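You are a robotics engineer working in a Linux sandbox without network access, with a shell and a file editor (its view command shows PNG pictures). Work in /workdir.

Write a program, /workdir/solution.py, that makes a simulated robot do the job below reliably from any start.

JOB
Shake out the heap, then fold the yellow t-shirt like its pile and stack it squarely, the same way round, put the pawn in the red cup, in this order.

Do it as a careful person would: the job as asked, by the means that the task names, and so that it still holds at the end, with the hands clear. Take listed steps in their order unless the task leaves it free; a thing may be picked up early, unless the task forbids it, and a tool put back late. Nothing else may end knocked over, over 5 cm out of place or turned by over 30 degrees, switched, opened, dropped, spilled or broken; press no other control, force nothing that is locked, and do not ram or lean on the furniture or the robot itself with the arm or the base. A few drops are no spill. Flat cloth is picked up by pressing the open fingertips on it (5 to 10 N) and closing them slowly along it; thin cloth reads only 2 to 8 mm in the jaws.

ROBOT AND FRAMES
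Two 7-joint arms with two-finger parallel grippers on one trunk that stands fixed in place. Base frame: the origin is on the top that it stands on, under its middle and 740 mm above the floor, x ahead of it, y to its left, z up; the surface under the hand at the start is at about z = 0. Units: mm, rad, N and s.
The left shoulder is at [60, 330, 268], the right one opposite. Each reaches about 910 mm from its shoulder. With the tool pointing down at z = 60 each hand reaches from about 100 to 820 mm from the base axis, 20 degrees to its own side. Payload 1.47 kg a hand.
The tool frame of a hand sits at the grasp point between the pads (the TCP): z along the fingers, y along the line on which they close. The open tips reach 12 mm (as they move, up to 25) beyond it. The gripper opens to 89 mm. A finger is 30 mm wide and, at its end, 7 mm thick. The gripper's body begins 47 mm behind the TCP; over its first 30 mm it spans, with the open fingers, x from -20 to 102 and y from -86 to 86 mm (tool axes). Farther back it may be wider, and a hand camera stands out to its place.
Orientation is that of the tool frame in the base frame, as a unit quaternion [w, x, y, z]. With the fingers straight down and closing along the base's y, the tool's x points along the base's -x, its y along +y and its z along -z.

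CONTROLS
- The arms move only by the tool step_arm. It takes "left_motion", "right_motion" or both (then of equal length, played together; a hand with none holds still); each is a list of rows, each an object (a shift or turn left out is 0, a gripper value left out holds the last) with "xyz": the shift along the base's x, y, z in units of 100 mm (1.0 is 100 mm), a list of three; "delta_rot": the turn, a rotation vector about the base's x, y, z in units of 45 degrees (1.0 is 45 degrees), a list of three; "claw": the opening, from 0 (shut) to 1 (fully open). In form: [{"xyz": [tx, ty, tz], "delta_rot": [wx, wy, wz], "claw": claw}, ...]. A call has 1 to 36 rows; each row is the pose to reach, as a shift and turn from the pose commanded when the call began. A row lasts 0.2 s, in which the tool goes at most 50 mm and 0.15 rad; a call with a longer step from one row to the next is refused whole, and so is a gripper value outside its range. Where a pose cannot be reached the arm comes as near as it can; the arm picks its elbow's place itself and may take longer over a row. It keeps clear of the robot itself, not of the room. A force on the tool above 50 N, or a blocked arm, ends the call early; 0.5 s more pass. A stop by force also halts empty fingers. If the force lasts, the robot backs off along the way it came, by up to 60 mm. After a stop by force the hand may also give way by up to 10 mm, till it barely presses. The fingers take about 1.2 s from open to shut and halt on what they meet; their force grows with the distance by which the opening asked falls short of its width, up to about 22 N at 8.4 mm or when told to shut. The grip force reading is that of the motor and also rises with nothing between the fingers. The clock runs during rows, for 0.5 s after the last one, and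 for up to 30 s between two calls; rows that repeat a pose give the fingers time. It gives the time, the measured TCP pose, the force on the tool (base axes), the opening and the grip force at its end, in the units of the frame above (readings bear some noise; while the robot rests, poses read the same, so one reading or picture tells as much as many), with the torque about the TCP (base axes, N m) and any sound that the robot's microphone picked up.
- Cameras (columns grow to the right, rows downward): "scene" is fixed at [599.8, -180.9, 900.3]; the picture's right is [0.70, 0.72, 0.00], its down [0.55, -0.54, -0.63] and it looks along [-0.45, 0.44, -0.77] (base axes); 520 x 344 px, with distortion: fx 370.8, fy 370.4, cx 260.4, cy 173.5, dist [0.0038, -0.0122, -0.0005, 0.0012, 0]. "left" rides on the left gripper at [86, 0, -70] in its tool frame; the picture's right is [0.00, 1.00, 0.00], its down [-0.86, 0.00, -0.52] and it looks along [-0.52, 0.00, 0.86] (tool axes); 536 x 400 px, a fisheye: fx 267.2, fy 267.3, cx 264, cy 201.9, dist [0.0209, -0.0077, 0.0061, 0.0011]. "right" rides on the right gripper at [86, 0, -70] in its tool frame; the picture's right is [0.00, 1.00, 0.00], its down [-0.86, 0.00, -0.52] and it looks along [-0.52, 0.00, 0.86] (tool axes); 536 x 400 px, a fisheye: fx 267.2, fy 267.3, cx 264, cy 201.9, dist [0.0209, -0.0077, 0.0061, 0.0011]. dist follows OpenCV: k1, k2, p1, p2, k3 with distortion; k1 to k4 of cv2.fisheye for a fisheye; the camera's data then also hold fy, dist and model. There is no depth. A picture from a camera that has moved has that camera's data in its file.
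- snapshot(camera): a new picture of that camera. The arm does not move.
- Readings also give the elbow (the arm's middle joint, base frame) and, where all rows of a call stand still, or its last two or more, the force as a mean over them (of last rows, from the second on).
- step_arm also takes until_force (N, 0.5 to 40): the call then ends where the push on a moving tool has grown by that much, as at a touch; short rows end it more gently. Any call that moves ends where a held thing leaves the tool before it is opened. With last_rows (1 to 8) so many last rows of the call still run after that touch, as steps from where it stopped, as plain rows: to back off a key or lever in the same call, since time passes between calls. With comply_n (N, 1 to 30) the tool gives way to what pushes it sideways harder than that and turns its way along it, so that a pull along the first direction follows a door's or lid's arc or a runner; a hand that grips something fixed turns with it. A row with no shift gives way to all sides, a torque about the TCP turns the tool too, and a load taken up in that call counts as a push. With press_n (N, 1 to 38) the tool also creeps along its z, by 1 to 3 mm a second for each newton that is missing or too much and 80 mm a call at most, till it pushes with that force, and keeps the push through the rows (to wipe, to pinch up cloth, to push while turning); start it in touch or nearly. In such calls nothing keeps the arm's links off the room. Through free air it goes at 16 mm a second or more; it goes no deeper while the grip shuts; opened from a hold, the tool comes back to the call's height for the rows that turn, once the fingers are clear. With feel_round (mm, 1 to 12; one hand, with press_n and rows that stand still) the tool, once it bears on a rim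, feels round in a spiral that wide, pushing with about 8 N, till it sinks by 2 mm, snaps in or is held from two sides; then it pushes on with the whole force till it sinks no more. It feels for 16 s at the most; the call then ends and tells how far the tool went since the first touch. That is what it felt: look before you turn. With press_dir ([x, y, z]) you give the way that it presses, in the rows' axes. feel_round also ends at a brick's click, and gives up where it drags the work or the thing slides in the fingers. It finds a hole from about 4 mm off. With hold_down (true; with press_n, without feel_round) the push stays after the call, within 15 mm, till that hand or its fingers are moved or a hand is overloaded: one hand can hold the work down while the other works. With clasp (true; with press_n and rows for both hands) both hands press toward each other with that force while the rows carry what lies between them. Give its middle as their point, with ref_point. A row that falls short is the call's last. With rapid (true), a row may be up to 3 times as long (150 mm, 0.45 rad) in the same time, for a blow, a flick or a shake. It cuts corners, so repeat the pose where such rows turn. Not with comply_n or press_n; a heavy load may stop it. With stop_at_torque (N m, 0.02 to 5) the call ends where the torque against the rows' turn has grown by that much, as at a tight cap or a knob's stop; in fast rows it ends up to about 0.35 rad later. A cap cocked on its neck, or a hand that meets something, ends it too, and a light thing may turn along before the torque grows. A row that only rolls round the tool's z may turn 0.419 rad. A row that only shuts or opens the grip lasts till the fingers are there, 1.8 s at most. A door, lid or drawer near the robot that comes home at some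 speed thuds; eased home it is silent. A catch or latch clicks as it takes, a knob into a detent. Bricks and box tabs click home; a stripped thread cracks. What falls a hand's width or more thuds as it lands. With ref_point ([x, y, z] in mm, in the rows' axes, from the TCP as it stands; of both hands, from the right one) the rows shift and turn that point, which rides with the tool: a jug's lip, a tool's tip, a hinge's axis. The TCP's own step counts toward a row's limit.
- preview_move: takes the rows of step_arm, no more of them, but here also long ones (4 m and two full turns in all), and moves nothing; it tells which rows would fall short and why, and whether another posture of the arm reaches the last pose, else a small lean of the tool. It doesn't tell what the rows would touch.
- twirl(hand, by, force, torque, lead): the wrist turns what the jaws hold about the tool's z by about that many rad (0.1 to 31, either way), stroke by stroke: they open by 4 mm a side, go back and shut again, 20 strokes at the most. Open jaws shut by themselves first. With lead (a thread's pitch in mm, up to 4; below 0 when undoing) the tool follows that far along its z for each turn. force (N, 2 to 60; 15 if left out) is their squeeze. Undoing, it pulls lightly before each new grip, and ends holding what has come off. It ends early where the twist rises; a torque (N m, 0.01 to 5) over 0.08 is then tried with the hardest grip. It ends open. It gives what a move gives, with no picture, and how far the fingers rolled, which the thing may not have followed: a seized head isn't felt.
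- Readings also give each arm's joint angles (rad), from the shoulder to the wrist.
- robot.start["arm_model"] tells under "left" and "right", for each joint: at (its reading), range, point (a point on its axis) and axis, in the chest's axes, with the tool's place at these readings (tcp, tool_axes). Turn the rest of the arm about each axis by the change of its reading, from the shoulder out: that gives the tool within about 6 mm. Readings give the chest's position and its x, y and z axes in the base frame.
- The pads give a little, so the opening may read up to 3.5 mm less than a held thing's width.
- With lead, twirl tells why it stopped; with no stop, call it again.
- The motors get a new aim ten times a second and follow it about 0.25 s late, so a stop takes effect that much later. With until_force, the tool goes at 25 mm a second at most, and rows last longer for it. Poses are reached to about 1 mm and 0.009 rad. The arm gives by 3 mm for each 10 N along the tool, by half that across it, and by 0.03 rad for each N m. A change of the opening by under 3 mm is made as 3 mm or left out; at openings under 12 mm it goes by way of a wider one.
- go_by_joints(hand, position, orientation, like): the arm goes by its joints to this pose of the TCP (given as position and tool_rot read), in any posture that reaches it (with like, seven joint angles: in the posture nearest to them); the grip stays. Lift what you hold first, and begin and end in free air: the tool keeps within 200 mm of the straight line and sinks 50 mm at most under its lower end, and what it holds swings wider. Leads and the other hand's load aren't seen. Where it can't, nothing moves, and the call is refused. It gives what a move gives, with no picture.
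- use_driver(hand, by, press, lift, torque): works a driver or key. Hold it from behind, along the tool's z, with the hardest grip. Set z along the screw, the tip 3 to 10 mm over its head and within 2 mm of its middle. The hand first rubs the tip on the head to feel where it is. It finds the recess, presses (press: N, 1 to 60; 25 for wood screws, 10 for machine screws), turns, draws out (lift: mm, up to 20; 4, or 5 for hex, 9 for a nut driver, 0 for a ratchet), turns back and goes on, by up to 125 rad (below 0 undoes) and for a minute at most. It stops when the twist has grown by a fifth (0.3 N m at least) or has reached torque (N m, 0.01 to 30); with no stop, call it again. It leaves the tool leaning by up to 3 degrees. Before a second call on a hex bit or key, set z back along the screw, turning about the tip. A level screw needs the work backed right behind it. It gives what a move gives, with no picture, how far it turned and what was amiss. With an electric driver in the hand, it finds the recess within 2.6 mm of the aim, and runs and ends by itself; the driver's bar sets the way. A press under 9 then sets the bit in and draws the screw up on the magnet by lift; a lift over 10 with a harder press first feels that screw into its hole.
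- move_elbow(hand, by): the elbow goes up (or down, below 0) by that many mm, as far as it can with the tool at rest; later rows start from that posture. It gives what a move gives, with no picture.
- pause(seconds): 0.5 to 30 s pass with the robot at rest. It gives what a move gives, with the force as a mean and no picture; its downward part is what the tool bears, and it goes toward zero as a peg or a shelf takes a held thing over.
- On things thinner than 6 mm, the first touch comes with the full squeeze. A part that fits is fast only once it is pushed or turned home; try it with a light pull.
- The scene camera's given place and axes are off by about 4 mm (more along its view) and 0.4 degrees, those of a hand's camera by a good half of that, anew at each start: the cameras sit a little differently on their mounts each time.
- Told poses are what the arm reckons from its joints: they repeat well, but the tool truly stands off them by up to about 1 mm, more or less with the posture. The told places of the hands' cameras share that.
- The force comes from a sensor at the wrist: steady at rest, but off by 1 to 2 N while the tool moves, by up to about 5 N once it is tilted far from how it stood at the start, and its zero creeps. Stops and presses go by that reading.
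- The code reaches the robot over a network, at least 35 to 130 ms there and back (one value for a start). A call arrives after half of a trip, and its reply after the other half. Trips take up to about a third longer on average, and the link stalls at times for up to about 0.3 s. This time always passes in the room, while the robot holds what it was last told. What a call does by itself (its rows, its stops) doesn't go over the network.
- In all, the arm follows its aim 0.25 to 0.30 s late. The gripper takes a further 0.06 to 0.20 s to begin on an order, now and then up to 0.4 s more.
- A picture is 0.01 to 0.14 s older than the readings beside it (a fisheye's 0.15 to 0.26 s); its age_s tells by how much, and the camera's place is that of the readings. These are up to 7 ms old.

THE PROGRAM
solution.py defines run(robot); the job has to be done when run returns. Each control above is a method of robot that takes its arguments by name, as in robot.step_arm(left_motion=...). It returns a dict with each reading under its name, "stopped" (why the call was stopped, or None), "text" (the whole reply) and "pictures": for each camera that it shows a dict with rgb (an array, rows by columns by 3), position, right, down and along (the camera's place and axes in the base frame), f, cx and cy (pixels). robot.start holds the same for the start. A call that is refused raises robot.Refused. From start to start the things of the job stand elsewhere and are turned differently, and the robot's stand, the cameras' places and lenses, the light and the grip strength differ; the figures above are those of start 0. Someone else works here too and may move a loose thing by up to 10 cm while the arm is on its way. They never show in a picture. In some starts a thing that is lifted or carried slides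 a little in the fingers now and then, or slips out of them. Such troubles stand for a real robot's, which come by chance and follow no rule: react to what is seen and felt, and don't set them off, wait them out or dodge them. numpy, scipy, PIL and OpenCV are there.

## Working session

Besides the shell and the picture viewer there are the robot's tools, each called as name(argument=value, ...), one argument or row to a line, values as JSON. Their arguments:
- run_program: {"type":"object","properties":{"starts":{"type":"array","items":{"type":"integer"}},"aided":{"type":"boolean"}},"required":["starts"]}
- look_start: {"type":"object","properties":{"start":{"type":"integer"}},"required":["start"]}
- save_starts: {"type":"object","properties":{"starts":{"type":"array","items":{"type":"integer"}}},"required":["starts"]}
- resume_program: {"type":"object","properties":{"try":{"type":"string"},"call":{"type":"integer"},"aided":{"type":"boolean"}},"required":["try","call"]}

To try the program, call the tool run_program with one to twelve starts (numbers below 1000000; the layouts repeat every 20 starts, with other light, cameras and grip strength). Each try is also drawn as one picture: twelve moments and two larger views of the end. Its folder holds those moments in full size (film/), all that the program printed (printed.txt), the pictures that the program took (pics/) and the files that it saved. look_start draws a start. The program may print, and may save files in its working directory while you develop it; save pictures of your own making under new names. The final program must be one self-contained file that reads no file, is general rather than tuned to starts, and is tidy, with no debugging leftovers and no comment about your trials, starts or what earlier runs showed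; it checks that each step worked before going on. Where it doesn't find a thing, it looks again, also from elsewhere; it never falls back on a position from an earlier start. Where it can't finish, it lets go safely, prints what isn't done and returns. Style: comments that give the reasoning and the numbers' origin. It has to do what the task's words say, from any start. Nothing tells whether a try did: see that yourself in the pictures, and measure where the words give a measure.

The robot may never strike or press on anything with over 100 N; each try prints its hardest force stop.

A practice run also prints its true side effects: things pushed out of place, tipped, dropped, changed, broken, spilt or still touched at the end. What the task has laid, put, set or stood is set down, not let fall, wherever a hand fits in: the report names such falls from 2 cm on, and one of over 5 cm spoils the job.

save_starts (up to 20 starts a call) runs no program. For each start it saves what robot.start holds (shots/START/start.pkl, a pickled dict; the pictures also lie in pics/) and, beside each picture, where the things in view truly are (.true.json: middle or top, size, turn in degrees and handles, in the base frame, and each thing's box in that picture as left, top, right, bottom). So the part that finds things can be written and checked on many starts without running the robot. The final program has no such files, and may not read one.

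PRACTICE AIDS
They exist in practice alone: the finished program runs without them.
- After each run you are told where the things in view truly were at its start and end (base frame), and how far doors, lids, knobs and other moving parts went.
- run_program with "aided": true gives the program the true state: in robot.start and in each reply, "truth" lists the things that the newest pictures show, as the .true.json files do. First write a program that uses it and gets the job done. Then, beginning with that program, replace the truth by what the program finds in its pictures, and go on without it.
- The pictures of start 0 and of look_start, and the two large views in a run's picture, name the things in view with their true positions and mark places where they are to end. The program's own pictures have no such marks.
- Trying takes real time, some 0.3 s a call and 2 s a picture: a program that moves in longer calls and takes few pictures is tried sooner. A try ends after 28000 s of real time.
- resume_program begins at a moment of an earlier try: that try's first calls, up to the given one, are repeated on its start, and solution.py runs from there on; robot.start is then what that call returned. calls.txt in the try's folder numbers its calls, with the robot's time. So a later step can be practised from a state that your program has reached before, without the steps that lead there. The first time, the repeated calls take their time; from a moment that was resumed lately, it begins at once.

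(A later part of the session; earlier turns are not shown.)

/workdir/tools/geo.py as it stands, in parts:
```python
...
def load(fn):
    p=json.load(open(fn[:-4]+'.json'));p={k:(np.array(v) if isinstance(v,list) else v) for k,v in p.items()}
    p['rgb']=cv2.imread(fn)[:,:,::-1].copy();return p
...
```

```bash
cd /workdir; cat src/c_job.py | tail -c +28600
```

```text
--------------------- stacking

    def spin(self, folded):
        """Turn the folded shirt round on the table, so that both hands can reach its collar end.

        Two spread fingertips at 10 N take all layers along; much less slips, much more crumples.
        The shirt ends slanted, or the right wrist would be stretched straight as it scoops.
        """
        arms = self.arms
        to = np.array([arms.wall - 150, self.lane])
        angle = arms.azimuth('right', to - [60, GRIP_U]) + 30 - TOE
        p = pose(folded.at(0, -10), 14, folded.angle + 90)
        arms.swing('right', placed(p, z=CLEAR))
        arms.go({'right': [placed(p, z=40), p]}, step=[40, 15], opening=70)
        arms.go({'right': arms.now('right')}, hold=3, press_n=10)
        start = arms.now('right')
        way = np.r_[to + 10 * unit(angle) - start[:2], 0, angle - 183 - folded.angle, 0, 0]
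        # The fingers open as they turn, which keeps the cloth between them smooth.
        arms.play({'right': [(start + way * part, 70 + (WIDE - 70) * part) for part in np.linspace(0, 1, 26)[1:]]},
                  press_n=10)
        return Frame(to, angle)

    def scoop(self, folded, shirt, depth):
        """Take all layers at both shoulders, one hand after the other, and lift them a little.

        Returns where the hands then hold, or None if a layer stayed behind and all was laid back.
        """
        arms = self.arms
        edges = {}
        for hand in HANDS[::-1]:
            line = Frame(folded.at(SIDE[hand] * (V['half'] + 4), -75), folded.angle - SIDE[hand] * TOE)
            edges[hand] = line.at(0, extent(line, shirt, u=0, band=12)[0])
            p = pose(edges[hand] + depth * line.v, 0, line.angle - 90, 15 * line.v)
            self.pinch({hand: (p, line.v)}, opening=depth + 12, press=8, curl=V['curl'])
            p = shifted(arms.now(hand), up=6)
            p[4:] = 15 * folded.v - SIDE[hand] * (22 if hand == 'right' else 5) * folded.u    # room for the other
            arms.go({hand: p})
        v = np.mean([folded.local(arms.now(hand))[1] for hand in HANDS])
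        half = norm(arms.now('left')[:2] - arms.now('right')[:2]) / 2
        if all(arms.gap(hand) > HELD for hand in HANDS):
            arms.go(arms.eased(self.pair(folded, v + 25, 70, 10, half + 2, TOE), folded.v), step=25)
            behind = [View(arms.picture(hand, 'lifted'), 3).yellow[near(edges[hand] + 8 * folded.v, 10)].mean() for hand in HANDS]
            log('left behind', *behind)  #DBG
            if max(behind) < 0.3:
                return v, half
        arms.go(self.pair(folded, v - 12, 18, 0, half, TOE), step=20)
        self.release({hand: -folded.v for hand in HANDS})
        return None

    def stack(self, guess):
        """Hang the folded shirt by its collar end and lay it on the pile, which turns it face up."""
        arms, pile = self.arms, self.pile
        for depth in (V['depth'], 48, 44):
            folded, shirt = self.measure_folded(guess, 'spun')
            held = self.scoop(folded, shirt, depth)
            if held:
                break
        else:
            raise Setback('the folded shirt could not be picked up whole')
        v, half = held[0], held[1] + V['pull']
        arms.go(in_turn(*[arms.eased(self.pair(folded, v + ahead, z, 0, half, TOE), folded.v)
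                          for ahead, z in ((60, 190), (40, 270))]), step=30)
        self.check_held(HANDS)
        # The fold meets the pile at its near edge, then the hands sweep forward and down. Measured
        # from that edge and the pile's top; the fingers point back along the cloth where they can.
        path = ((-5, 230), (10, 165), (85, 125), (140, 75), (160, 35), (167, 17))
        self.on_pile = True
        arms.go(in_turn(*[arms.eased(self.pair(pile, ahead - self.pile_size[1] / 2, self.pile_top + up, -40, half, TOE), pile.v)
                          for ahead, up in path]), step=[35, 25, 25, 25, 15, 10])
        self.check_held(HANDS)
        self.release({hand: pile.v for hand in HANDS}, sweep=30)

    def check_stack(self):
        view = self.look(self.pile.origin, 400, self.pile_top + 20, name='placed')
        cloth = ndimage.binary_fill_holes(view.yellow) & near(self.pile.origin, 260) & (GRID[..., 0] < self.arms.wall - 20)
        local = self.pile.local(GRID[blobs(morph(cloth, cv2.MORPH_OPEN, 6))[0]])
        log('placed', local.min(0), local.max(0), *[(self.pile.local(k.origin).round().tolist(), round(wrap(k.angle - self.pile.angle))) for k in view.kites()])  #DBG

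    def do_shirt(self):
        body, shirt = self.spread()
        shirt = self.fold_sides(body, shirt)
        guess = self.spin(self.measure_folded(self.fold_up(body, shirt), 'packet')[0])
        self.find_pile(self.pile.origin)
        self.stack(guess)
        self.check_stack()

    # ------------------------------------------------------------ the pawn

    def find_pawn_and_cup(self):
        """The pawn as pawns_in gives it (None if it is in the cup) and the cup's middle."""
        pawn = cup = None
        spots = [(330, 300), (450, 330), (300, 50), (520, 100), (350, -250), (350, -500)]
        while spots:
            spot = spots.pop(0)
            view = self.look(spot, 450, PAWN_HEIGHT / 2, name='things')
            pawn = pawn or next(iter(pawns_in(view)), None)
            for middle in cups_in(View(view.picture, CUP_HEIGHT)):
                if norm(middle - view.eye[:2]) < 130 and holds_pawn(View(view.picture, PAWN_HEIGHT), middle):
                    return None, middle
                if cup is None:
                    # The pawn may be in it, or near it.
                    self.arms.free_y = max(self.arms.free_y, middle[1] + 55)
                    spots[:0] = [middle - (50, 30), middle - (170, 30)]
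                    cup = middle
            if cup is not None and pawn is not None:
                return pawn, cup
        raise Setback('the red cup is nowhere to be seen' if cup is None else 'the pawn is nowhere to be seen')

    def plan_carry(self, pawn, lie, cup):
        """Ways to do it, the easiest first: a hand, and its poses at the pawn and in the cup.

        Both have the same lean about the closing line, so that the pawn stands in the cup as it did before.
        """
        arms = self.arms
        arms.free_y = max(arms.free_y, pawn[1] + 60, cup[1] + 55)
        # What the hand must keep off, as (middle, radius, bottom, top): the arms' columns and shoulders, and the pile.
        posts = [(arms.shoulder[hand][:2], *size) for hand in HANDS for size in ((75, 0, 999), (115, 150, 999))]
        if self.pile is not None:
            posts += [(xy, 55, 0, self.pile_top + 50) for xy in box_corners(self.pile, self.pile_size / 2 - 40)]
        points = np.vstack([HULL, [[x, y, z] for x in (-FINGER, FINGER) for y, z in ((-37, 0), (37, 0), (-80, -70), (80, -70))]])
        low = 13 if lie is None else 4

        def ranked(hand, lean, xy, posts, yaws):
            options = []
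            for yaw in yaws:
                p = pose(xy, low + FINGER * np.sin(np.radians(abs(lean))), yaw, lean * unit(yaw))
                at = p[:3] + rotation(p).apply(points)
                gaps = [np.max([np.linalg.norm(at[:, :2] - middle, axis=1) - radius, bottom - at[:, 2], at[:, 2] - top], 0).min()
                        for middle, radius, bottom, top in posts]
                strain = max(arms.strain(hand, q) for q in (p, peering(p, CUP_HEIGHT) if xy is cup else backed(p, 100)))
                options.append((np.maximum(0, 15 - np.array(gaps)).sum() + strain + 0.03 * abs(yaw - arms.azimuth(hand, xy)), p))
            return sorted(options, key=lambda option: option[0])

        yaws = np.arange(-180, 240, 15)
        plans = []
        for hand in HANDS:
            for lean in range(-30, 31, 6):
                put = ranked(hand, lean, cup, posts, yaws)[0]
                takes = ranked(hand, lean, pawn, posts + [(cup, 46, 0, CUP_HEIGHT)],
                               yaws if lie is None else wrap(lie) + np.array([-180, 0, 180]))
                plans += [(cost + put[0] + abs(lean), hand, take, put[1]) for cost, take in takes[:6:2]]
        for plan in sorted(plans, key=lambda plan: plan[0])[:3]: log('plan', *plan)  #DBG
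        return [plan[1:] for plan in sorted(plans, key=lambda plan: plan[0])]

    def take_pawn(self, pawn, lie, cup):
        """Grip the pawn and lift it; returns the hand, and its poses at the pawn and in the cup."""
        arms, last = self.arms, None
        for hand, take, put in self.plan_carry(pawn, lie, cup)[:30]:
            if hand != last:
                self.make_room(hand)
                arms.swing(hand, READY[hand])
            last = hand
            # The pawn may stand close to the robot's own parts, so the way is tried out first.
            way = [np.r_[READY[hand][:3], (READY[hand][3:] + take[3:]) / 2], backed(take, 100), backed(take, 50)]
            if arms.reaches(hand, way + [take]):
                break
        else:
            raise Setback('the pawn is out of reach')
        arms.go({hand: way}, step=[45, 45, 25], opening=60)
        arms.go({hand: take}, step=5, until_force=5)    # gently, for it may have been moved under a finger
        if norm(arms.now(hand)[:3] - take[:3]) > 8:
            raise Setback('the pawn is not where it was seen')
        arms.go({hand: take}, opening=0, hold=1)
        if abs(arms.gap(hand) - PAWN_WIDTH) > 8:
            raise Setback('the pawn is not in the jaws')
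        arms.go({hand: [shifted(take, up=10), backed(take, 100)]}, step=[10, 30])
        return hand, take, put

    def peer_at_cup(self, hand, p):
        """Bring the camera close to the cup, which may have been moved; returns the picture and its middle."""
        for _ in range(3):
            self.arms.go({hand: peering(p, CUP_HEIGHT)})
            picture = self.arms.picture(hand)
            found = [xy for xy in cups_in(View(picture, CUP_HEIGHT)) if norm(xy - p[:2]) < 150]
            log('peer', p[:2], *found, [(t['name'], t['centre'][:2]) for t in self.arms.truth or [] if t['name'] in ('pawn', 'red cup')])  #DBG
            if not found:
                break
            if norm(found[0] - p[:2]) < 25:
                return picture, found[0]
            p = placed(p, found[0])
        raise Setback('the cup is not where it was seen')

    def set_pawn(self, hand, p):
        """Lower the pawn until it touches and let go; tell whether that was about as low as p."""
        arms = self.arms
        arms.go({hand: [placed(p, z=max(110, arms.now(hand)[2] - 30)), placed(p, z=CUP_HEIGHT + 35)]}, step=[30, 15])
        arms.go({hand: shifted(p, up=-4)}, step=5, until_force=5)
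        log('down', arms.now(hand)[2] - p[2])  #DBG
        # The cup's floor is 4 mm thick and the pawn may have slid; the rim would stop it 45 mm higher.
        down = arms.now(hand)[2] < p[2] + 28
        if down:
            arms.go({hand: arms.now(hand)}, opening=PAWN_WIDTH + 10, hold=2)
        arms.go({hand: placed(arms.now(hand), z=110)}, step=20)
        return down

    def do_pawn(self):
        arms = self.arms
        pawn, cup = self.find_pawn_and_cup()
        log('things', pawn, cup)  #DBG
        if pawn is None:
            return
        hand, take, put = self.take_pawn(*pawn, cup)
        try:
            for _ in range(3):
                put = placed(put, self.peer_at_cup(hand, put)[1])
                if arms.gap(hand) < 8:
                    raise Setback('the pawn slipped out of the fingers')
                # Leaning fingers need more of the cup's width on one side.
                if self.set_pawn(hand, shifted(put, 0.3 * put[4:])):
                    break
            else:
                raise Setback('the pawn does not go into the cup')
        except Setback:
            if arms.opening[hand] == 0 and arms.gap(hand) > 8:
                self.set_pawn(hand, take)
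            raise
        arms.rise(CLEAR, [hand])
        picture, cup = self.peer_at_cup(hand, put)
        if not holds_pawn(View(picture, PAWN_HEIGHT), cup):
            raise Setback('the pawn is not in the cup')


def run(robot):
    V.update(VARIANTS.get(start_no(robot), {})); log('START', start_no(robot), V)  #DBG
    global TOE; TOE = V['toe']  #DBG
    job = Job(robot)
    job.survey()
    for attempt in range(3 if V['shirt'] else 0):
        try:
            job.do_shirt()
            break
        except Setback as setback:
            log('SETBACK', setback)  #DBG
            job.put_down()
            if job.arms.reading['time_s'] > V['limit'] - 60: break  #DBG
    for attempt in range(3 if V['pawn'] else 0):
        try:
            job.do_pawn()
            log('PAWN DONE')
            break
        except Setback as setback:
            log('SETBACK', setback)
            job.arms.rise(CLEAR)
```

```bash
cd /workdir; cat src/b_vision.py; ls runs | grep ^023; cat tools/lg.py tools/sheet.py tools/orth.py
```

```text
# ---------------------------------------------------------------- seeing

CELL = 2.0
GRID = np.stack(np.meshgrid(np.arange(0, 850, CELL), np.arange(-850, 850, CELL), indexing='ij'), -1)
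# The part of a hand camera's picture that its own open fingers and palm cover, in pixels.
BLIND = np.array([[0, 400], [0, 345], [85, 300], [135, 232], [170, 232], [192, 290], [178, 348],
                  [356, 348], [342, 290], [364, 232], [398, 232], [450, 300], [536, 345], [536, 400]])

# The shirt as measured lying flat: u across it, v from the hem to the neck.
HALF_WIDTH, ARMPIT, LENGTH, CUFF = 143.0, 222.0, 380.0, 80.0
BODY = np.array([[HALF_WIDTH, 0], [HALF_WIDTH, ARMPIT], [HALF_WIDTH, 325], [125, 343], [48, LENGTH], [0, 370]])
BODY = np.vstack([BODY, BODY[-2::-1] * [-1, 1]])
SLEEVES = np.array([[185, 215], [225, 290], [125, 345], [-125, 345], [-225, 290], [-185, 215]], float)
# Its kite print: from the teal quarter to the red one is 41 degrees right of the way to the collar.
KITE_SLANT = 41.0
PAWN_WIDTH, PAWN_HEIGHT, CUP_HEIGHT = 24.0, 46.0, 58.0


def project(picture, points):
    """Pixels at which points show in a fisheye picture."""
    offset = np.asarray(points, float) - picture['position']
    x, y, z = offset @ picture['right'], offset @ picture['down'], offset @ picture['along']
    radius = np.hypot(x, y) + 1e-9
    angle = np.arctan2(radius, z)
    bent = angle * np.polyval([*picture['dist'][3::-1], 1], angle ** 2)
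    scale = np.where(angle < 1.3, bent, 9) / radius
    return np.stack([picture['f'] * x * scale + picture['cx'], picture['fy'] * y * scale + picture['cy']], -1)


def cells(points):
    return (np.asarray(points, float)[..., :2] - GRID[0, 0]) / CELL


def sample(field, points):
    return ndimage.map_coordinates(field, np.moveaxis(cells(points), -1, 0), order=1, mode='nearest')


def hull_region(points):
    mask = np.zeros(GRID.shape[:2], np.uint8)
    cv2.fillConvexPoly(mask, cv2.convexHull(np.round(cells(points)[:, ::-1]).astype(np.int32)), 1)
    return mask > 0


def near(point, radius):
    return np.linalg.norm(GRID - point[:2], axis=2) < radius


def morph(mask, operation, size):
    width = 2 * int(size / CELL / 2) + 1
    disc = cv2.getStructuringElement(cv2.MORPH_ELLIPSE, (width, width))
    return cv2.morphologyEx(mask.astype(np.uint8), operation, disc) > 0


def blobs(mask, least=0.0):
    """The connected parts of at least that many square mm, largest first."""
    labels, _ = ndimage.label(mask)
    areas = np.bincount(labels.ravel())[1:] * CELL ** 2
    return [labels == index + 1 for index in np.argsort(-areas) if areas[index] >= least]


def area(mask):
    return mask.sum() * CELL ** 2


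def outside_by(mask):
    """Distance from the mask's outline, negative within it."""
    return (ndimage.distance_transform_edt(~mask) - ndimage.distance_transform_edt(mask)) * CELL


def along_edges(corners, spacing=12.0):
    return np.vstack([np.linspace(a, b, max(2, int(norm(b - a) / spacing)), endpoint=False)
                      for a, b in zip(corners[:-1], corners[1:])])


# The lines that a flat shirt's outline follows; not at the sleeves, which lie as they fall.
FLAT_OUTLINE = np.vstack([along_edges(BODY[3:8]), along_edges(np.vstack([BODY[-2:], BODY[:2]]))])


class View:
    """A hand camera's picture, redrawn from straight above on the plane at height z."""

    def __init__(self, picture, z=4.0):
        self.picture, self.z, self.eye = picture, z, np.array(picture['position'], float)
        usable = np.zeros(picture['rgb'].shape[:2], np.uint8)
        cv2.circle(usable, (int(picture['cx']), int(picture['cy'])), 285, 1, -1)
        cv2.fillPoly(usable, [BLIND], 0)
        usable[:2] = usable[:, :2] = usable[:, -2:] = 0
        pixels = project(picture, np.dstack([GRID, np.full(GRID.shape[:2], z)])).astype(np.float32)
        self.seen = cv2.remap(usable, pixels, None, cv2.INTER_NEAREST) > 0
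        smooth = cv2.GaussianBlur(picture['rgb'].astype(np.float32), (0, 0), 0.7)
        rgb = cv2.remap(smooth, pixels, None, cv2.INTER_LINEAR) + 1
        # The pale table sets the white, which takes out the light and the camera's colour cast.
        around = rgb[self.seen & near(self.eye, 450)]
        table = around[(around[:, 2] > 0.55 * around[:, 0]) & (around[:, 0] > 0.7 * around[:, 1])
                       & (around.min(1) > 50)]
        self.rgb = rgb / np.median(table if len(table) else rgb.reshape(-1, 3), 0)
        r, g, b = np.moveaxis(self.rgb, 2, 0)
        # The cloth has g/r 0.8 and b/r 0.3; the limits lie halfway to the table and to red.
        self.yellow = self.seen & (b < 0.62 * r) & (g > 0.62 * r) & (g < r) & (r > 0.12)
        self.red = self.seen & (g < 0.55 * r) & (b < 0.6 * r) & (r > 0.2)
        self.teal = self.seen & (g > 1.3 * r) & (b > g) & (g > 0.15)
        self.wood = self.seen & (b > 0.38 * r) & (b < 0.78 * r) & (b < 0.88 * g) & (g > 0.65 * r) & (g < 0.97 * r) & (r > 0.2)
        self.pale = self.seen & (np.abs(g / r - 1) < 0.2) & (np.abs(b / r - 1) < 0.3) & (r > 0.3)

    def is_cloth(self, patch):
        """Taken as a whole, the shirts have (g - b) / r near 0.48; wood and orange paint stay under 0.33."""
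        r, g, b = np.median(self.rgb[patch], 0)
        return g - b > 0.39 * r

    def shows_all(self, patch):
        return self.seen[morph(patch, cv2.MORPH_DILATE, 8)].all()

    def cast(self, points, z):
        """Where points at height z show in this view."""
        return self.eye[:2] + (points - self.eye[:2]) * (self.eye[2] - self.z) / (self.eye[2] - z)

    def kites(self):
        """A frame for each whole kite print: its middle, and the way to the collar."""
        found = []
        for spot in blobs(self.teal, 120):
            teal = GRID[spot].mean(0)
            red = self.red & near(teal, 50)
            if area(spot) < 1200 and 100 < area(red) < 1000 and self.yellow[near(teal, 70)].mean() > 0.45:
                red = GRID[red].mean(0)
                found.append(Frame((teal + red) / 2, wrap(heading(red - teal) + KITE_SLANT)))
        return found


def fit_outline(mask, outline):
    """The frame that lays the outline's points best on the mask's edge, and their misses."""
    field, middle = outside_by(mask), GRID[mask].mean(0)

    def misses(guess):
        return sample(field, Frame(guess, guess[2]).at(*outline.T))

    guesses = [[*(middle - back * unit(angle)), angle] for angle in range(0, 360, 10) for back in (140, 165, 190)]
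    guesses.sort(key=lambda guess: np.abs(misses(guess)).mean())
    fits = [optimize.least_squares(misses, guess, loss='soft_l1', f_scale=3, x_scale=[1, 1, 0.3])
            for guess in guesses[:8]]
    best = min(fits, key=lambda fit: fit.cost)
    return Frame(best.x, wrap(best.x[2])), np.abs(best.fun)


def box_around(mask, angle):
    """The frame of the smallest box round the mask, turned nearest to `angle`, and its size."""
    points = GRID[mask]
    turn = cv2.minAreaRect(points.astype(np.float32))[2]
    frame = Frame((0, 0), angle + wrap(turn - angle, 45))
    low, high = frame.local(points).min(0), frame.local(points).max(0)
    return Frame(frame.at(*(low + high) / 2), frame.angle), high - low + CELL


def extent(frame, mask, u=None, v=None, band=10.0):
    """Where the mask begins and ends on the line at that u or at that v."""
    local = frame.local(GRID[mask])
    across = 0 if v is None else 1
    line = local[np.abs(local[:, across] - (u if v is None else v)) < band, 1 - across]
    if not len(line):
        raise Setback('the cloth is not where it was left')
    return line.min(), line.max()


def far_wall(view):
    """The x at which the pale table ends ahead of the robot."""
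    band = np.abs(GRID[0, :, 1] - view.eye[1]) < 250
    return GRID[view.pale[:, band].mean(1) > 0.3, 0, 0].max()


def height_from(sightings):
    """The height at which the rays of two (view, point in it) meet best."""
    (one, a), (other, b) = sightings
    slope_a, slope_b = ((view.eye[:2] - point) / (view.eye[2] - view.z) for view, point in sightings)
    apart = (a + slope_a * (other.z - one.z)) - b
    closing = slope_a - slope_b
    return other.z - apart @ closing / (closing @ closing)


def box_corners(frame, half):
    return frame.at(half[0] * np.array([-1, 1, 1, -1]), half[1] * np.array([-1, -1, 1, 1]))


def folded_in(view):
    """All yellow cloth, and the kite of a folded shirt: one with cloth all round it (or None)."""
    cloth = ndimage.binary_fill_holes(view.yellow)
    kites = [kite for kite in view.kites() if cloth[hull_region(box_corners(kite, (65, 75)))].mean() > 0.97]
    return cloth, next(iter(kites), None)


def fit_folded(mask, kite):
    """The frame and size of a folded shirt, from its kite and the straight parts of its outline."""
    field = outside_by(mask)
    run = np.linspace(-1, 1, 12)
    one = np.ones_like(run)

    def misses(guess):
        frame, half_u, half_v = Frame(guess, guess[2]), guess[3] / 2, guess[4] / 2
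        # Both sides, the fold, and the back of the neck, which lies 10 mm under the collar's tips.
        u = np.r_[half_u * one, -half_u * one, 0.6 * half_u * run, 25 * run]
        v = np.r_[0.65 * half_v * run, 0.65 * half_v * run, -half_v * one, (half_v - 10) * one]
        return np.r_[sample(field, frame.at(u, v)), 3 * frame.local(kite.origin)[0]]

    best = optimize.least_squares(misses, [*kite.origin, kite.angle, 170, 190], loss='soft_l1', f_scale=2).x
    return Frame(best, best[2]), best[3:]


def tip_at(mask, point):
    """A point on the cloth's edge, and the way from there into the cloth."""
    inward = GRID[mask & near(point, 45)].mean(0) - point
    return point, inward / norm(inward)


def tips_of(mask):
    """The cloth's tips, those that stick out farthest and are most pointed first."""
    points = GRID[mask & ~morph(mask, cv2.MORPH_ERODE, 4)]
    cover = cv2.GaussianBlur(mask.astype(np.float32), (0, 0), 15 / CELL)
    score = np.linalg.norm(points - GRID[mask].mean(0), axis=1) - 300 * sample(cover, points)
    tips = []
    for point in points[np.argsort(-score)]:
        if all(norm(point - other) > 60 for other, _ in tips):
            tips.append(tip_at(mask, point))
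    return tips


def straight_edges(mask, length, slack):
    """Straight stretches of the outline that run from one corner to the next, the clearest first.

    Each is a frame at its middle, with v pointing into the cloth, and its length and flaws in mm.
    """
    contours, _ = cv2.findContours(mask.astype(np.uint8), cv2.RETR_EXTERNAL, cv2.CHAIN_APPROX_NONE)
    ring = max(contours, key=len)[:, 0, ::-1] * CELL + GRID[0, 0]
    ring = ndimage.gaussian_filter1d(ring, 1.0, axis=0, mode='wrap')
    run = np.r_[0, np.cumsum(np.linalg.norm(np.roll(ring, -1, 0) - ring, axis=1))]
    ring = np.stack([np.interp(np.arange(0, run[-1], 2.0), run[:-1], axis) for axis in ring.T], 1)
    back, ahead = np.roll(ring, 10, 0) - ring, np.roll(ring, -10, 0) - ring      # 20 mm each way
    turn = wrap(np.degrees(np.arctan2(*ahead.T[::-1]) - np.arctan2(*-back.T[::-1])))
    hand = np.sign(turn.sum())      # which way round the outline runs
    turn *= hand
    corners = np.flatnonzero((turn > 35) & (turn == ndimage.maximum_filter1d(turn, 15, mode='wrap')))
    found = []
    for first in corners:
        for last in corners:
            span = norm(ring[last] - ring[first])
            if abs(span - length) < slack:
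                frame = Frame((ring[first] + ring[last]) / 2, wrap(heading(ring[last] - ring[first]) + 90 * hand))
                bow = frame.local(np.roll(ring, -first, 0)[:(last - first) % len(ring)])[:, 1]
                bluntness = np.maximum(0, 80 - turn[[first, last]]).sum() / 10
                found.append((frame, span, 2 * bow.std() + bluntness + 0.2 * abs(span - length)))
    return sorted(found, key=lambda edge: edge[2])


def farthest(mask, score):
    """The cloth's tip at which a function of the place is greatest."""
    points = GRID[mask]
    return tip_at(mask, points[np.argmax(score(points))])


def pawns_in(view):
    """Small wooden things that stand alone on the table, most pawn-sized first.

    Each is its middle and the way in which it points if it has fallen over, else None.
    """
    # The blurred edge of yellow cloth and the sheen on a red wall look like wood.
    large = blobs(view.yellow, 4000) + [morph(spot, cv2.MORPH_DILATE, 20) for spot in blobs(view.red, 1500)]
    free = ~morph(np.any(large + [~view.seen], axis=0), cv2.MORPH_DILATE, 12)
    found = []
    for spot in blobs(morph(view.wood & free, cv2.MORPH_OPEN, 6), 200):
        middle = GRID[spot].mean(0)
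        ring = near(middle, 50) & ~near(middle, 34) & free
        solid = view.wood[near(middle, 5)].all()    # a reel's wooden end has a hole
        sharp = norm(middle - view.eye[:2]) < 0.9 * view.eye[2]
        # Seen from above it is 24 mm across; seen aslant, up to 60 mm long.
        if solid and sharp and area(spot) < 1500 and ring.any() and not spot[ring].any() and view.pale[ring].mean() > 0.7:
            foot = GRID[near(middle, PAWN_WIDTH / 2)]
            upright = hull_region(np.vstack([view.cast(foot, 0), view.cast(foot, PAWN_HEIGHT)]))
            long_way = heading(np.linalg.eigh(np.cov(GRID[spot].T))[1][:, 1])
            found.append((abs(np.log(area(spot) / 600)), middle, long_way if area(spot & ~upright) > 220 else None))
    return [entry[1:] for entry in sorted(found, key=lambda entry: entry[0])]


def holds_pawn(view, cup):
    return area(morph(view.wood & near(cup, 38), cv2.MORPH_OPEN, 6)) > 120


def cups_in(view):
    """The middle of the rim of each large red thing, for a view at the rim's height."""
    found = []
    for spot in blobs(morph(view.red, cv2.MORPH_CLOSE, 8), 2500):
        if not view.shows_all(spot):
            continue
        # Only the half of the outline that faces away from the camera is sure to be the rim.
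        outline = cv2.convexHull(GRID[spot].astype(np.float32))[:, 0]
        outline = along_edges(np.vstack([outline, outline[:1]]), 3.0)
        outline = outline[sample(outside_by(spot), outline) < 3]
        middle = GRID[spot].mean(0)
        away = middle - view.eye[:2]
        if norm(away) > 40:
            outline = outline[(outline - middle) @ away / norm(away) > -10]
        fit = optimize.least_squares(lambda c: np.linalg.norm(outline - c[:2], axis=1) - c[2],
                                     [*middle, 45], loss='soft_l1').x
        if 30 < fit[2] < 65:
            found.append(fit[:2])
    return found
023_start0
023_start1
023_start10
023_start14
023_start18
023_start19
023_start2
023_start3
023_start4
023_start5
023_start6
023_start9
import sys,re
# compact log: lg.py pattern files
pat=sys.argv[1]
for f in sys.argv[2:]:
    print('==',f.split('/')[1])
    for l in open(f):
        if re.search(pat,l):
            l=re.sub(r' q=\[[^\]]*\]','',l);l=re.sub(r' r=\d+','',l).replace(', ',',').strip()
            print(l[:230])
import sys,cv2,numpy as np
def sheet(files,out,cols=4,scale=1.0,labels=None):
    ims=[]
    for i,f in enumerate(files):
        im=cv2.imread(f) if isinstance(f,str) else f.copy()
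        im=cv2.resize(im,None,fx=scale,fy=scale,interpolation=cv2.INTER_AREA if scale<1 else cv2.INTER_CUBIC)
        lab=labels[i] if labels else (f[-28:] if isinstance(f,str) else str(i))
        cv2.putText(im,lab,(4,14),0,0.45,(0,0,0),3);cv2.putText(im,lab,(4,14),0,0.45,(255,255,255),1)
        ims.append(im)
    h=max(i.shape[0] for i in ims);w=max(i.shape[1] for i in ims)
    rows=(len(ims)+cols-1)//cols
    S=np.zeros((rows*h,cols*w,3),np.uint8)
    for k,i in enumerate(ims):
        r,c=divmod(k,cols);S[r*h:r*h+i.shape[0],c*w:c*w+i.shape[1]]=i
    cv2.imwrite(out,S)
if __name__=='__main__':
    sheet(sys.argv[4:],sys.argv[1],int(sys.argv[2]),float(sys.argv[3]))
# usage: orth.py out cols res half files...   top-down views around the shirt, with the true corners
import sys;sys.path.insert(0,'/workdir/tools')
from geo import *;from sheet import sheet
def one(f,res,half,centre=None):
    p=load(f);t=p.get('truth')
    c=np.array(t['centre'][:2]) if t else (np.array([400,-250]) if centre is None else centre)
    x0,x1,y0,y1=[int(v) for v in (c[0]-half,c[0]+half,c[1]-half,c[1]+half)]
    im=grid(ortho(p,x0,x1,y0,y1,res,5),x0,x1,y0,y1,res)[:,:,::-1].copy()
    if t:
        for k,q in enumerate(t['own_corners']+[t['neck']]):
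            cv2.circle(im,(int((y1-q[1])/res),int((x1-q[0])/res)),3,[(255,0,255),(255,0,255),(255,255,0),(255,255,0),(0,255,0)][k],1)
    return im
if __name__=='__main__':
    fs=sys.argv[5:]
    sheet([one(f,float(sys.argv[3]),int(sys.argv[4])) for f in fs],sys.argv[1],int(sys.argv[2]),1.0,[f.replace('runs/','')[:-4] for f in fs])
```

```bash
cd /workdir; for s in 2 19 14 18; do echo "=== $s"; grep -n -B4 -A2 "STOP" runs/023_start$s/log.txt | cut -c1-420 | sed 's/, /,/g'; done
```

```text
=== 2
108-[93] t=171.4 r=896 pinch R[287,-233,6,-90,0,12] F[-1,-1,6] o=3.7 q=[-0.1,-0.3,0.6,3.0,0.9,0.5,1.2] L[281,-115,5,-90,0,-12] F[0,1,5] o=3.2 q=[0.9,0.3,0.2,2.3,0.1,0.3,-0.6]  
109-[94] t=175.5 r=936 fold_up L[605,-114,17,-90,24,-12] F[-2,0,2] o=2.8 q=[0.8,0.8,-0.1,1.7,-0.2,0.2,-0.7] R[605,-233,17,-90,24,12] F[0,0,1] o=3.2 q=[-0.3,0.4,0.4,2.3,0.2,-0.0,1.5]  
110-[95] t=177.3 r=952 release L[616,-113,89,-90,24,-12] F[-2,0,1] o=29.9 q=[0.7,0.6,-0.1,1.7,-0.2,0.4,-0.7] R[616,-234,89,-90,24,12] F[0,0,0] o=29.9 q=[-0.3,0.3,0.5,2.3,0.2,0.2,1.5]  
111-[96] t=178.6 r=956 rise L[616,-113,119,-90,24,-12] F[-2,0,1] o=88.8 q=[0.7,0.6,-0.0,1.6,-0.2,0.5,-0.7] R[616,-233,120,-90,24,12] F[0,0,0] o=88.8 q=[-0.3,0.2,0.5,2.3,0.2,0.3,1.5]  
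112:[97] t=180.7 r=958 swing L[483,102,293,-47,28,-6] F[-2,0,1] o=88.8 q=[0.9,-0.4,-0.3,2.3,-0.4,0.8,0.0] ey=384 STOP stopped (left hand): the arm was blocked (forearm on something outside); the commanded pose is now the measure
113-SETBACK stopped (left hand): the arm was blocked (forearm on something outside); the commanded pose is now the measured one
114-[98] t=182.7 r=960 put_down L[484,103,294,-47,28,-6] F[-2,0,0] o=40.0 q=[0.9,-0.4,-0.3,2.3,-0.4,0.8,-0.0] R[616,-233,120,-90,24,12] F[0,0,0] o=40.0 q=[-0.3,0.2,0.5,2.3,0.2,0.3,1.5] ey=384 
=== 19
39-[32] t=59.9 r=433 shake L[426,-79,410,-6,0,-15] F[0,-2,0] o=3.2 q=[0.7,0.1,0.1,1.4,0.2,1.5,0.7] R[425,-510,411,42,0,15] F[0,2,-1] o=2.8 q=[-0.7,-0.1,0.1,1.5,0.2,1.8,-1.3]  
40-[33] t=63.5 r=464 lay_by_tips L[565,-81,21,-6,4,-15] F[0,-2,0] o=3.2 q=[0.6,0.7,0.1,1.7,0.2,0.6,0.3] R[566,-510,20,42,4,15] F[0,1,0] o=2.8 q=[-0.6,0.5,0.2,1.9,0.2,0.8,-1.3]  
41-[34] t=65.3 r=475 release L[566,-67,87,-6,4,-15] F[0,0,0] o=30.4 q=[0.6,0.6,0.1,1.7,0.2,0.7,0.4] R[566,-522,88,42,4,15] F[0,0,0] o=30.0 q=[-0.6,0.4,0.2,1.9,0.2,0.9,-1.3]  
42-[35] t=66.7 r=478 rise L[567,-67,120,-6,4,-15] F[0,0,0] o=88.4 q=[0.6,0.5,0.0,1.7,0.2,0.8,0.4] R[566,-523,120,42,4,15] F[0,0,0] o=88.8 q=[-0.7,0.4,0.2,1.8,0.2,1.0,-1.3]  
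43:[36] t=69.6 r=481 swing L[438,124,293,-3,17,-8] F[0,0,0] o=88.4 q=[0.5,-0.4,-0.0,2.3,-0.0,0.9,0.5] ey=371 STOP stopped (left hand): the arm was blocked (forearm on something outside); the commanded pose is now the measure NOTE hardest press of base,trunk or arm so far: 50 N
44-SETBACK stopped (left hand): the arm was blocked (forearm on something outside); the commanded pose is now the measured one
45-[37] t=71.6 r=483 put_down L[438,124,293,-3,17,-8] F[0,0,0] o=40.0 q=[0.5,-0.4,-0.0,2.3,-0.0,0.9,0.5] R[566,-523,120,42,4,15] F[0,0,0] o=40.0 q=[-0.7,0.4,0.2,1.8,0.2,1.0,-1.3] ey=371  NOTE hardest press of base,trunk or arm so far: 50 N
=== 14
134-[116] snap left lifted {'own_corners': [[474,-256,95],[513,-310,79],[581,-275,23],[527,-210,26]],'neck': [503,-301,76],'top_z': 103,'lies_open': 0.2}
135-[117] snap right lifted {'own_corners': [[474,-256,95],[513,-310,79],[581,-275,23],[527,-210,26]],'neck': [503,-301,76],'top_z': 103,'lies_open': 0.2}
136-left behind 0.0 0.0
137-[118] t=230.2 r=1395 stack L[481,-207,270,-56,7,-10] F[0,0,0] o=4.6 q=[1.0,0.6,-0.2,1.1,0.1,1.2,-0.1] R[559,-319,270,-56,-7,10] F[0,0,0] o=5.3 q=[-0.3,0.2,0.3,1.6,0.1,1.5,0.9]  
138:[119] t=233.6 r=1427 stack L[209,65,263,-70,-44,-29] F[0,0,0] o=4.6 q=[0.8,-0.3,-0.3,2.4,0.7,1.6,-0.9] R[255,-65,263,-70,-52,-7] F[1,0,-1] o=4.9 q=[0.1,0.2,0.5,1.8,0.4,2.0,1.9] ey=379 STOP stopped in row 14 (left hand): the arm was blocked (forearm on something outside); the commanded pose is now t
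139-SETBACK stopped in row 14 (left hand): the arm was blocked (forearm on something outside); the commanded pose is now the measured one
140-[120] t=238.1 r=1459 put_down L[457,-196,32,-70,-20,-29] F[0,0,1] o=4.6 q=[0.9,0.8,-0.2,1.5,0.9,1.0,-1.0] R[501,-325,31,-70,-28,-7] F[0,0,2] o=4.9 q=[-0.2,0.6,0.3,1.8,-0.2,1.3,1.4]  
=== 18
130-[112] snap left lifted {'own_corners': [[471,-158,82],[534,-219,83],[583,-166,22],[542,-110,11]],'neck': [499,-181,81],'top_z': 107,'lies_open': 0.2}
131-[113] snap right lifted {'own_corners': [[471,-158,82],[534,-219,83],[583,-166,22],[542,-110,11]],'neck': [499,-181,81],'top_z': 107,'lies_open': 0.2}
132-left behind 0.0 0.0
133-[114] t=218.2 r=1284 stack L[471,-114,271,-45,8,-8] F[0,0,0] o=5.8 q=[1.0,0.3,-0.2,1.6,0.0,1.1,0.0] R[569,-212,270,-45,-8,9] F[0,0,0] o=6.1 q=[-0.1,0.3,0.3,1.5,0.1,1.5,1.0]  
134:[115] t=222.8 r=1336 stack L[132,159,266,-90,-62,-7] F[0,0,0] o=4.7 q=[0.7,-0.3,-0.3,2.4,0.5,2.0,-1.1] R[132,26,268,-90,-62,16] F[1,0,-1] o=5.0 q=[0.2,-0.1,0.5,2.2,0.9,1.7,2.1] ey=369 STOP stopped in row 16 (left hand): the arm was blocked; the commanded pose is now the measured one NOTE hardest press of base,trunk or arm so far: 52 N
135-SETBACK stopped in row 16 (left hand): the arm was blocked; the commanded pose is now the measured one
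136-[116] t=227.8 r=1387 put_down L[480,-94,31,-90,-30,-7] F[0,0,1] o=4.7 q=[0.8,1.0,-0.3,1.1,0.6,1.5,-1.2] R[480,-226,30,-90,-30,16] F[1,0,1] o=4.7 q=[-0.1,0.6,0.2,1.8,0.2,1.3,1.6]   NOTE hardest press of base,trunk or arm so far: 52 N
```

```bash
cd /workdir; cat tools/fk.py tools/ik.py tools/env.py | head -120; python3 -c "
import pickle;s=pickle.load(open('shots/2/start.pkl','rb'));import numpy as np
print(s['arm_model']['left']);print(s['left_position'],s['left_joint angles'],s['left_elbow'])"
```

```text
import pickle,numpy as np
from scipy.spatial.transform import Rotation as Rot
M=pickle.load(open('/workdir/shots/1/start.pkl','rb'))['arm_model']
def fk(h,q):
    m=M[h];P=np.array(m['point']+[m['tcp']],float);A=np.array(m['axis'],float)
    for i in range(7):
        R=Rot.from_rotvec(A[i]*(q[i]-m['at'][i]));P[i+1:]=R.apply(P[i+1:]-P[i])+P[i]
        if i<6: A[i+1:]=R.apply(A[i+1:])
    return P+[0,0,268]
import pickle,numpy as np
from scipy.spatial.transform import Rotation as Rot
START=pickle.load(open('/workdir/shots/1/start.pkl','rb'));M=START['arm_model']
def rod(a,t):
    K=np.array([[0,-a[2],a[1]],[a[2],0,-a[0]],[-a[1],a[0],0]]);return np.eye(3)+np.sin(t)*K+(1-np.cos(t))*K@K
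def fk(h,q):
    m=M[h];P=np.array(m['point']+[m['tcp']],float);A=np.array(m['axis'],float);A/=np.linalg.norm(A,axis=1)[:,None];T=np.array(m['tool_axes'],float).T
    for i in range(7):
        R=rod(A[i],q[i]-m['at'][i]);P[i+1:]=(P[i+1:]-P[i])@R.T+P[i];A[i+1:]=A[i+1:]@R.T;T=R@T
    return P+[0,0,268],A,T
def ik(h,q,pos,R,free=range(7),n=40):
    q=np.array(q,float);free=list(free)
    for _ in range(n):
        P,A,T=fk(h,q);e=np.r_[(pos-P[7])/300,Rot.from_matrix(R@T.T).as_rotvec()]
        if np.linalg.norm(e)<1e-3: break
        J=np.vstack([np.cross(A,P[7]-P[:7]).T/300,A.T])[:,free]
        d=J.T@np.linalg.solve(J@J.T+1e-4*np.eye(6),e);q[free]+=d*min(1,0.3/np.abs(d).max())
    return q,np.linalg.norm(e),P
import sys,glob,json,pickle,os
sys.path.insert(0,'/workdir/tools')
from geo import load
from sheet import sheet
def src(*names):
    g={}
    exec(''.join(open(f'/workdir/src/{n}.py').read() for n in names),g);g['log']=lambda *a:None;return g
{'at': [0.44663, -0.34924, -0.08936, 2.15007, -0.03229, 1.34111, -2.7728], 'range': [[-3.05433, 3.05433], [-2.02458, 2.05949], [-3.05433, 3.05433], [-0.05236, 3.15905], [-3.05433, 3.05433], [-1.65806, 3.10669], [-3.05433, 3.05433]], 'point': [[60.0, 330.0, 0.0], [60.0, 330.0, 0.0], [-30.4, 373.3, 275.3], [15.9, 356.3, 293.2], [344.2, 231.7, 290.2], [344.2, 231.7, 290.2], [414.9, 204.3, 193.0]], 'axis': [[0.0, 0.0, -1.0], [0.4319, 0.9019, 0.0], [0.3086, -0.1478, -0.9396], [0.3546, 0.9345, -0.0305], [-0.9076, 0.3518, 0.2291], [0.3617, 0.9323, 0.0009], [0.0011, -0.0014, 1.0]], 'slides': [False, False, False, False, False, False, False], 'tcp': [414.8, 204.5, 43.2], 'tool_axes': [[-1.0, 0.0013, 0.0011], [0.0013, 1.0, 0.0014], [-0.0011, 0.0014, -1.0]]}
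[414.8, 204.5, 311.2] [0.447, -0.349, -0.089, 2.15, -0.033, 1.34, -2.773] [16.1, 355.9, 560.8]
```

```bash
cd /workdir; for s in 0 4 3 6 10; do echo "=== $s"; grep -n -B5 -A1 "SETBACK" runs/023_start$s/log.txt | grep -v snap | cut -c1-330 | sed 's/, /,/g; s/ r=[0-9]*//' | head -9; grep "^wall\|^pile" runs/023_start$s/log.txt | cut -c1-100; done; grep -h REFUSED runs/023_start9/log.txt
```

```text
=== 0
149-[128] t=250.3 swing R[614,-147,124,-26,7,13] F[0,0,0] o=88.7 q=[0.5,0.3,-0.2,1.9,0.4,0.8,0.5]  
150-[129] t=251.8 pinch R[615,-146,12,-27,7,14] F[0,0,0] o=52.0 q=[0.4,0.5,-0.1,1.9,0.5,0.5,0.3]  
151-[130] t=253.0 pinch R[616,-145,7,-27,7,13] F[-2,-1,7] o=52.7 q=[0.4,0.6,-0.1,1.9,0.5,0.5,0.3]  
152-[131] t=255.1 pinch R[626,-124,8,-27,14,28] F[0,0,3] o=6.8 q=[0.1,0.6,0.2,2.0,1.0,0.4,-0.2]  
153-ROOM right [626,-124,14,-27,-13,23] [22,-785,-77,-378,-119,0]
154:SETBACK a wall is in the way
155-[132] t=257.2 put_down L[520,335,469,0,30,0] F[0,0,0] o=39.6 q=[-0.0,-0.4,-0.0,1.9,0.0,1.1,-0.0] R[626,-125,6,-27,14,28] F[1,2,2] o=40.3 q=[0.1,0.6,0.2,2.0,1.0,0.4,-0.2]  
pile [405, 290] 24.97 [165, 188] 41.3 kite [405, 289] 25.65 ([399, 292, 30], 24.0)
wall 730.0 lane -50.0 5.0
pile [405, 290] 24.69 [165, 188] 41.3 kite [406, 289] 25.63 ([399, 292, 30], 24.0)
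=== 4
146-left behind 0.0 0.0
147-[126] t=239.9 stack L[512,-134,270,-48,8,-9] F[0,0,-1] o=5.3 q=[1.0,0.4,-0.3,1.4,0.2,1.2,-0.1] R[603,-235,270,-48,-8,9] F[0,0,0] o=6.3 q=[0.4,0.4,-0.4,1.3,0.3,1.6,0.8]  
148-[127] t=246.1 stack L[511,185,59,-105,-34,-3] F[0,-1,1] o=5.3 q=[0.5,0.7,-0.4,1.5,0.4,1.6,-1.8] R[477,54,60,-104,-28,20] F[0,0,1] o=6.3 q=[0.7,0.7,-0.2,1.5,0.7,1.3,2.0]  
149-ROOM left [540,178,78,-105,-34,-3] [20,-64,-47,-408,-62,-290]
150:SETBACK a wall is in the way
151-[128] t=251.3 put_down L[542,-110,30,-105,-18,-4] F[0,-1,1] o=5.3 q=[0.8,1.1,-0.3,0.8,0.5,1.5,-1.3] R[507,-242,30,-105,-12,20] F[1,1,1] o=6.3 q=[0.4,0.4,-0.4,2.1,0.6,1.0,1.4]  
pile [424, 138] -14.15 [164, 189] 42.25 kite [425, 138] -12.53 ([428, 140, 30], -15.0)
wall 724.0 lane -175.0 1.25
pile [424, 138] -14.78 [165, 189] 42.25 kite [424, 138] -13.21 ([428, 140, 30], -15.0)
=== 3
155-left behind 0.0 0.0
156-[134] t=257.6 stack L[528,-142,270,-44,9,-8] F[0,0,0] o=5.8 q=[0.8,0.5,0.0,1.3,-0.0,1.2,0.0] R[624,-237,270,-45,-9,9] F[-1,0,0] o=6.4 q=[0.3,0.5,-0.3,1.2,0.3,1.6,0.8]  
157-[135] t=263.6 stack L[465,185,53,-80,-34,-18] F[0,0,0] o=5.1 q=[0.3,0.5,-0.2,1.8,0.5,1.4,-1.5] R[488,50,53,-80,-38,5] F[-1,0,0] o=6.4 q=[0.6,1.1,-0.1,0.9,0.5,1.7,1.8]  
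158-[136] t=265.1 release L[494,191,73,-80,-34,-18] F[0,0,0] o=30.4 q=[0.3,0.6,-0.2,1.7,0.4,1.5,-1.5] R[510,54,71,-80,-38,6] F[-1,0,0] o=30.4 q=[0.5,1.3,-0.1,0.4,0.5,2.0,2.0]   NOTE right hand out of reach,approached as far as the arm can: row 4 (row 4: the arm is stretched; short by 8.0 mm and 
159:SETBACK the arms cannot get there
160-[137] t=266.7 rise L[494,190,121,-80,-34,-18] F[0,0,0] o=89.0 q=[0.3,0.5,-0.2,1.6,0.4,1.6,-1.5] R[508,52,108,-80,-38,6] F[0,0,0] o=88.3 q=[0.5,1.3,-0.0,0.4,0.5,2.0,2.0]   NOTE right hand out of reach,approached as far as the arm can: row 2 (row 2: the arm is stretched; short by 13.0 mm and 0
pile [405, 105] 9.27 [166, 189] 35.74 kite [405, 105] 10.04 ([402, 108, 30], 9.0)
wall 730.0 lane -180.0 1.5
pile [405, 105] 9.78 [167, 189] 35.74 kite [406, 105] 10.94 ([402, 108, 30], 9.0)
=== 6
135-left behind 0.0 0.0
136-[117] t=219.5 stack L[526,-24,271,-73,7,-9] F[0,0,0] o=5.9 q=[0.4,0.2,0.2,1.7,0.0,1.1,-0.6] R[600,-124,269,-33,-7,9] F[0,0,-1] o=5.0 q=[0.5,0.4,-0.3,1.3,0.3,1.5,0.8]  
137-[118] t=225.5 stack L[436,363,58,-88,0,-13] F[0,-1,1] o=5.6 q=[0.2,-0.0,-0.3,2.5,0.3,0.7,-2.0] R[483,247,60,-48,-8,10] F[0,0,1] o=5.0 q=[0.9,1.1,-0.2,0.9,0.4,1.2,1.6]  
138-[119] t=226.9 release L[464,373,63,-88,0,-13] F[0,0,0] o=29.7 q=[0.1,0.1,-0.3,2.4,0.4,0.7,-2.0] R[503,254,64,-48,-8,10] F[0,-1,0] o=29.7 q=[0.9,1.3,-0.1,0.4,0.3,1.4,1.6]   NOTE right hand out of reach,approached as far as the arm can: row 4 (row 4: the arm is stretched; short by 9.0 mm and 0
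139:SETBACK the arms cannot get there
140-[120] t=228.8 rise L[463,373,120,-88,1,-13] F[0,0,0] o=88.4 q=[0.1,-0.1,-0.4,2.4,0.3,0.9,-1.9] R[501,253,101,-48,-8,10] F[0,-1,0] o=88.8 q=[0.9,1.3,-0.1,0.4,0.3,1.5,1.6]   NOTE right hand out of reach,approached as far as the arm can: row 2 (row 2: the arm is stretched; short by 19.0 mm and 
pile [391, 277] 23.59 [166, 189] 41.18 kite [392, 277] 23.74 ([391, 278, 30], 22.0)
wall 726.0 lane -55.0 4.75
pile [391, 277] 21.94 [165, 188] 41.18 kite [392, 277] 23.69 ([391, 278, 30], 22.0)
=== 10
145-packet [531,-267] 10.95 [174,192] 0.91
146-[125] t=239.0 swing R[462,-347,124,-59,13,8] F[0,0,0] o=88.8 q=[-0.6,-0.3,0.5,2.6,0.5,0.6,0.5]  
147-[126] t=240.4 pinch R[463,-349,13,-59,13,8] F[0,0,0] o=52.0 q=[-0.6,0.1,0.6,2.7,0.5,0.2,0.5]  
148-[127] t=241.6 pinch R[465,-348,6,-59,13,8] F[-2,0,5] o=52.0 q=[-0.6,0.1,0.5,2.7,0.5,0.2,0.5]  
149-[128] t=243.0 pinch R[470,-345,7,-59,17,10] F[0,0,2] o=13.2 q=[-0.8,0.2,0.8,2.7,0.8,0.1,0.2]  STOP stopped in row 5 (right hand): the force on the tool passed its limit at 50 N (the readings are from after the
150:SETBACK stopped in row 5 (right hand): the force on the tool passed its limit at 50 N (the readings are from after the stop); the commanded pose is now the measured one
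151-[129] t=245.0 put_down L[520,335,470,0,30,0] F[0,0,-1] o=39.6 q=[0.0,-0.4,-0.0,1.9,-0.0,1.1,-0.0] R[470,-345,7,-59,17,10] F[0,0,2] o=40.4 q=[-0.8,0.2,0.8,2.7,0.8,0.1,0.2]  
pile [351, 9] -7.07 [167, 190] 36.91 kite [351, 9] -7.19 ([350, 10, 30], -9.0)
wall 680.0 lane -270.0 6.0
pile [351, 9] -7.56 [166, 190] 36.91 kite [352, 8] -7.03 ([350, 10, 30], -9.0)
REFUSED it found no way there; nothing moved
```

```bash
cd /workdir; python3 tools/sheet.py /tmp/a.png 4 0.8 $(ls runs/023_start{19,9}/v*_{spun,placed}.png | head -4) $(ls runs/023_start{19,9,3,6}/v*_strip.png | head -8); ls runs/023_start3/film
```

```text
00_0s.png
01_18s.png
02_38s.png
03_61s.png
04_78s.png
05_94s.png
06_114s.png
07_137s.png
08_161s.png
09_201s.png
10_241s.png
11_270s.png
```

View /tmp/a.png

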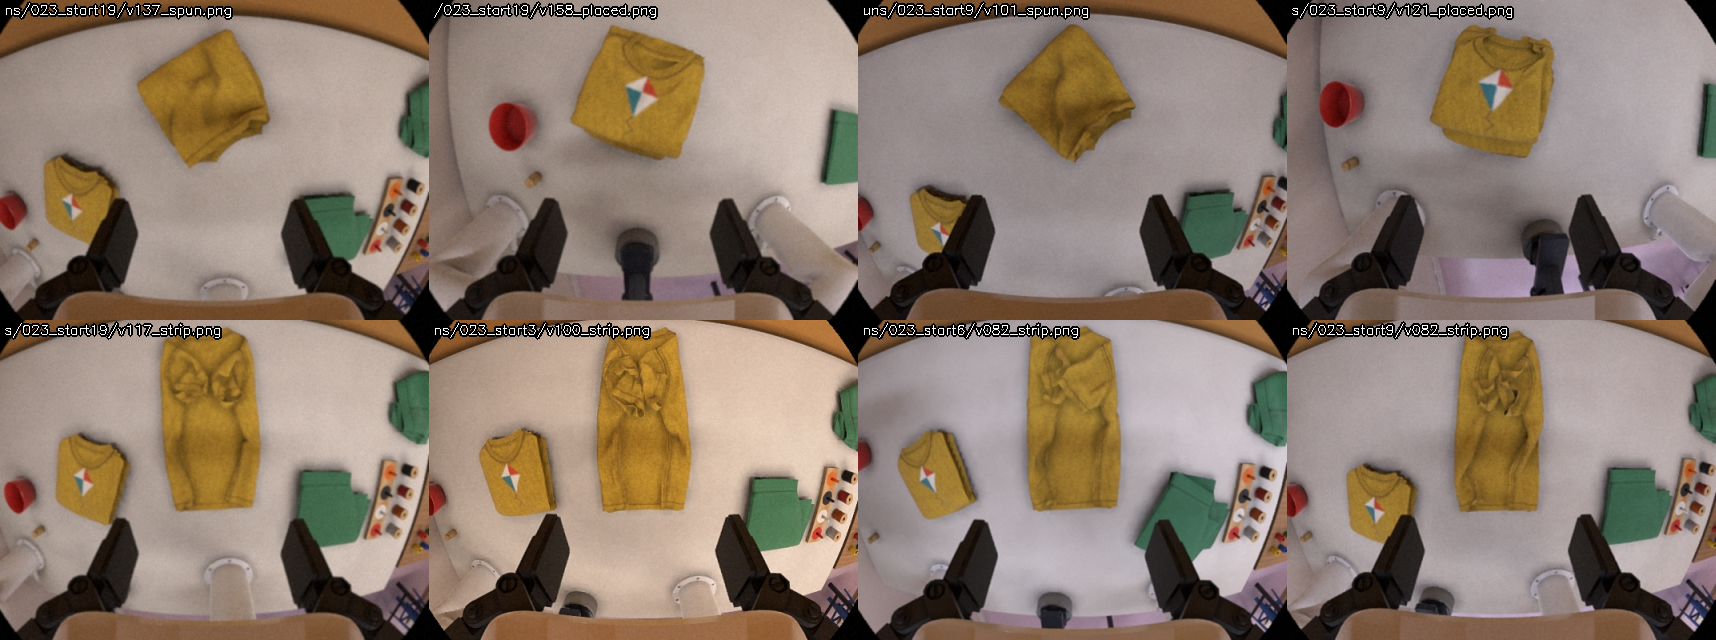

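```bash
cd /workdir; python3 - <<'E'
import cv2,numpy as np,glob
ims=[]
for f in ['runs/023_start19/v158_placed.png','runs/023_start9/v121_placed.png']:
    im=cv2.imread(f)[10:230,150:390];ims.append(cv2.resize(im,None,fx=3,fy=3,interpolation=cv2.INTER_CUBIC))
cv2.imwrite('/tmp/a.png',np.hstack(ims))
im=cv2.imread('runs/023_start19/film.png');print(im.shape)
E
ls runs/023_start19 | grep -v "^v"; for s in 19 9 3 6; do grep "snap.*placed\|^placed" runs/023_start$s/log.txt; done; tail -n 12 runs/023_start19/printed.txt
```

```text
(1000, 1280, 3)
calls.txt
film
film.png
log.txt
pics
printed.txt
solution.py
[158] snap right placed {'own_corners': [[433, -4, 49], [406, -73, 51], [309, -24, 49], [308, 25, 58]], 'neck': [415, -38, 49], 'top_z': 77, 'lies_open': 0.29}
placed [-95, -90] [97, 102] ([-0.0, 7.0], 0)
[121] snap right placed {'own_corners': [[430, 115, 40], [411, 50, 45], [300, 72, 45], [308, 124, 49]], 'neck': [404, 76, 54], 'top_z': 79, 'lies_open': 0.27}
placed [-83, -90] [102, 113] ([4.0, 18.0], 1)
```

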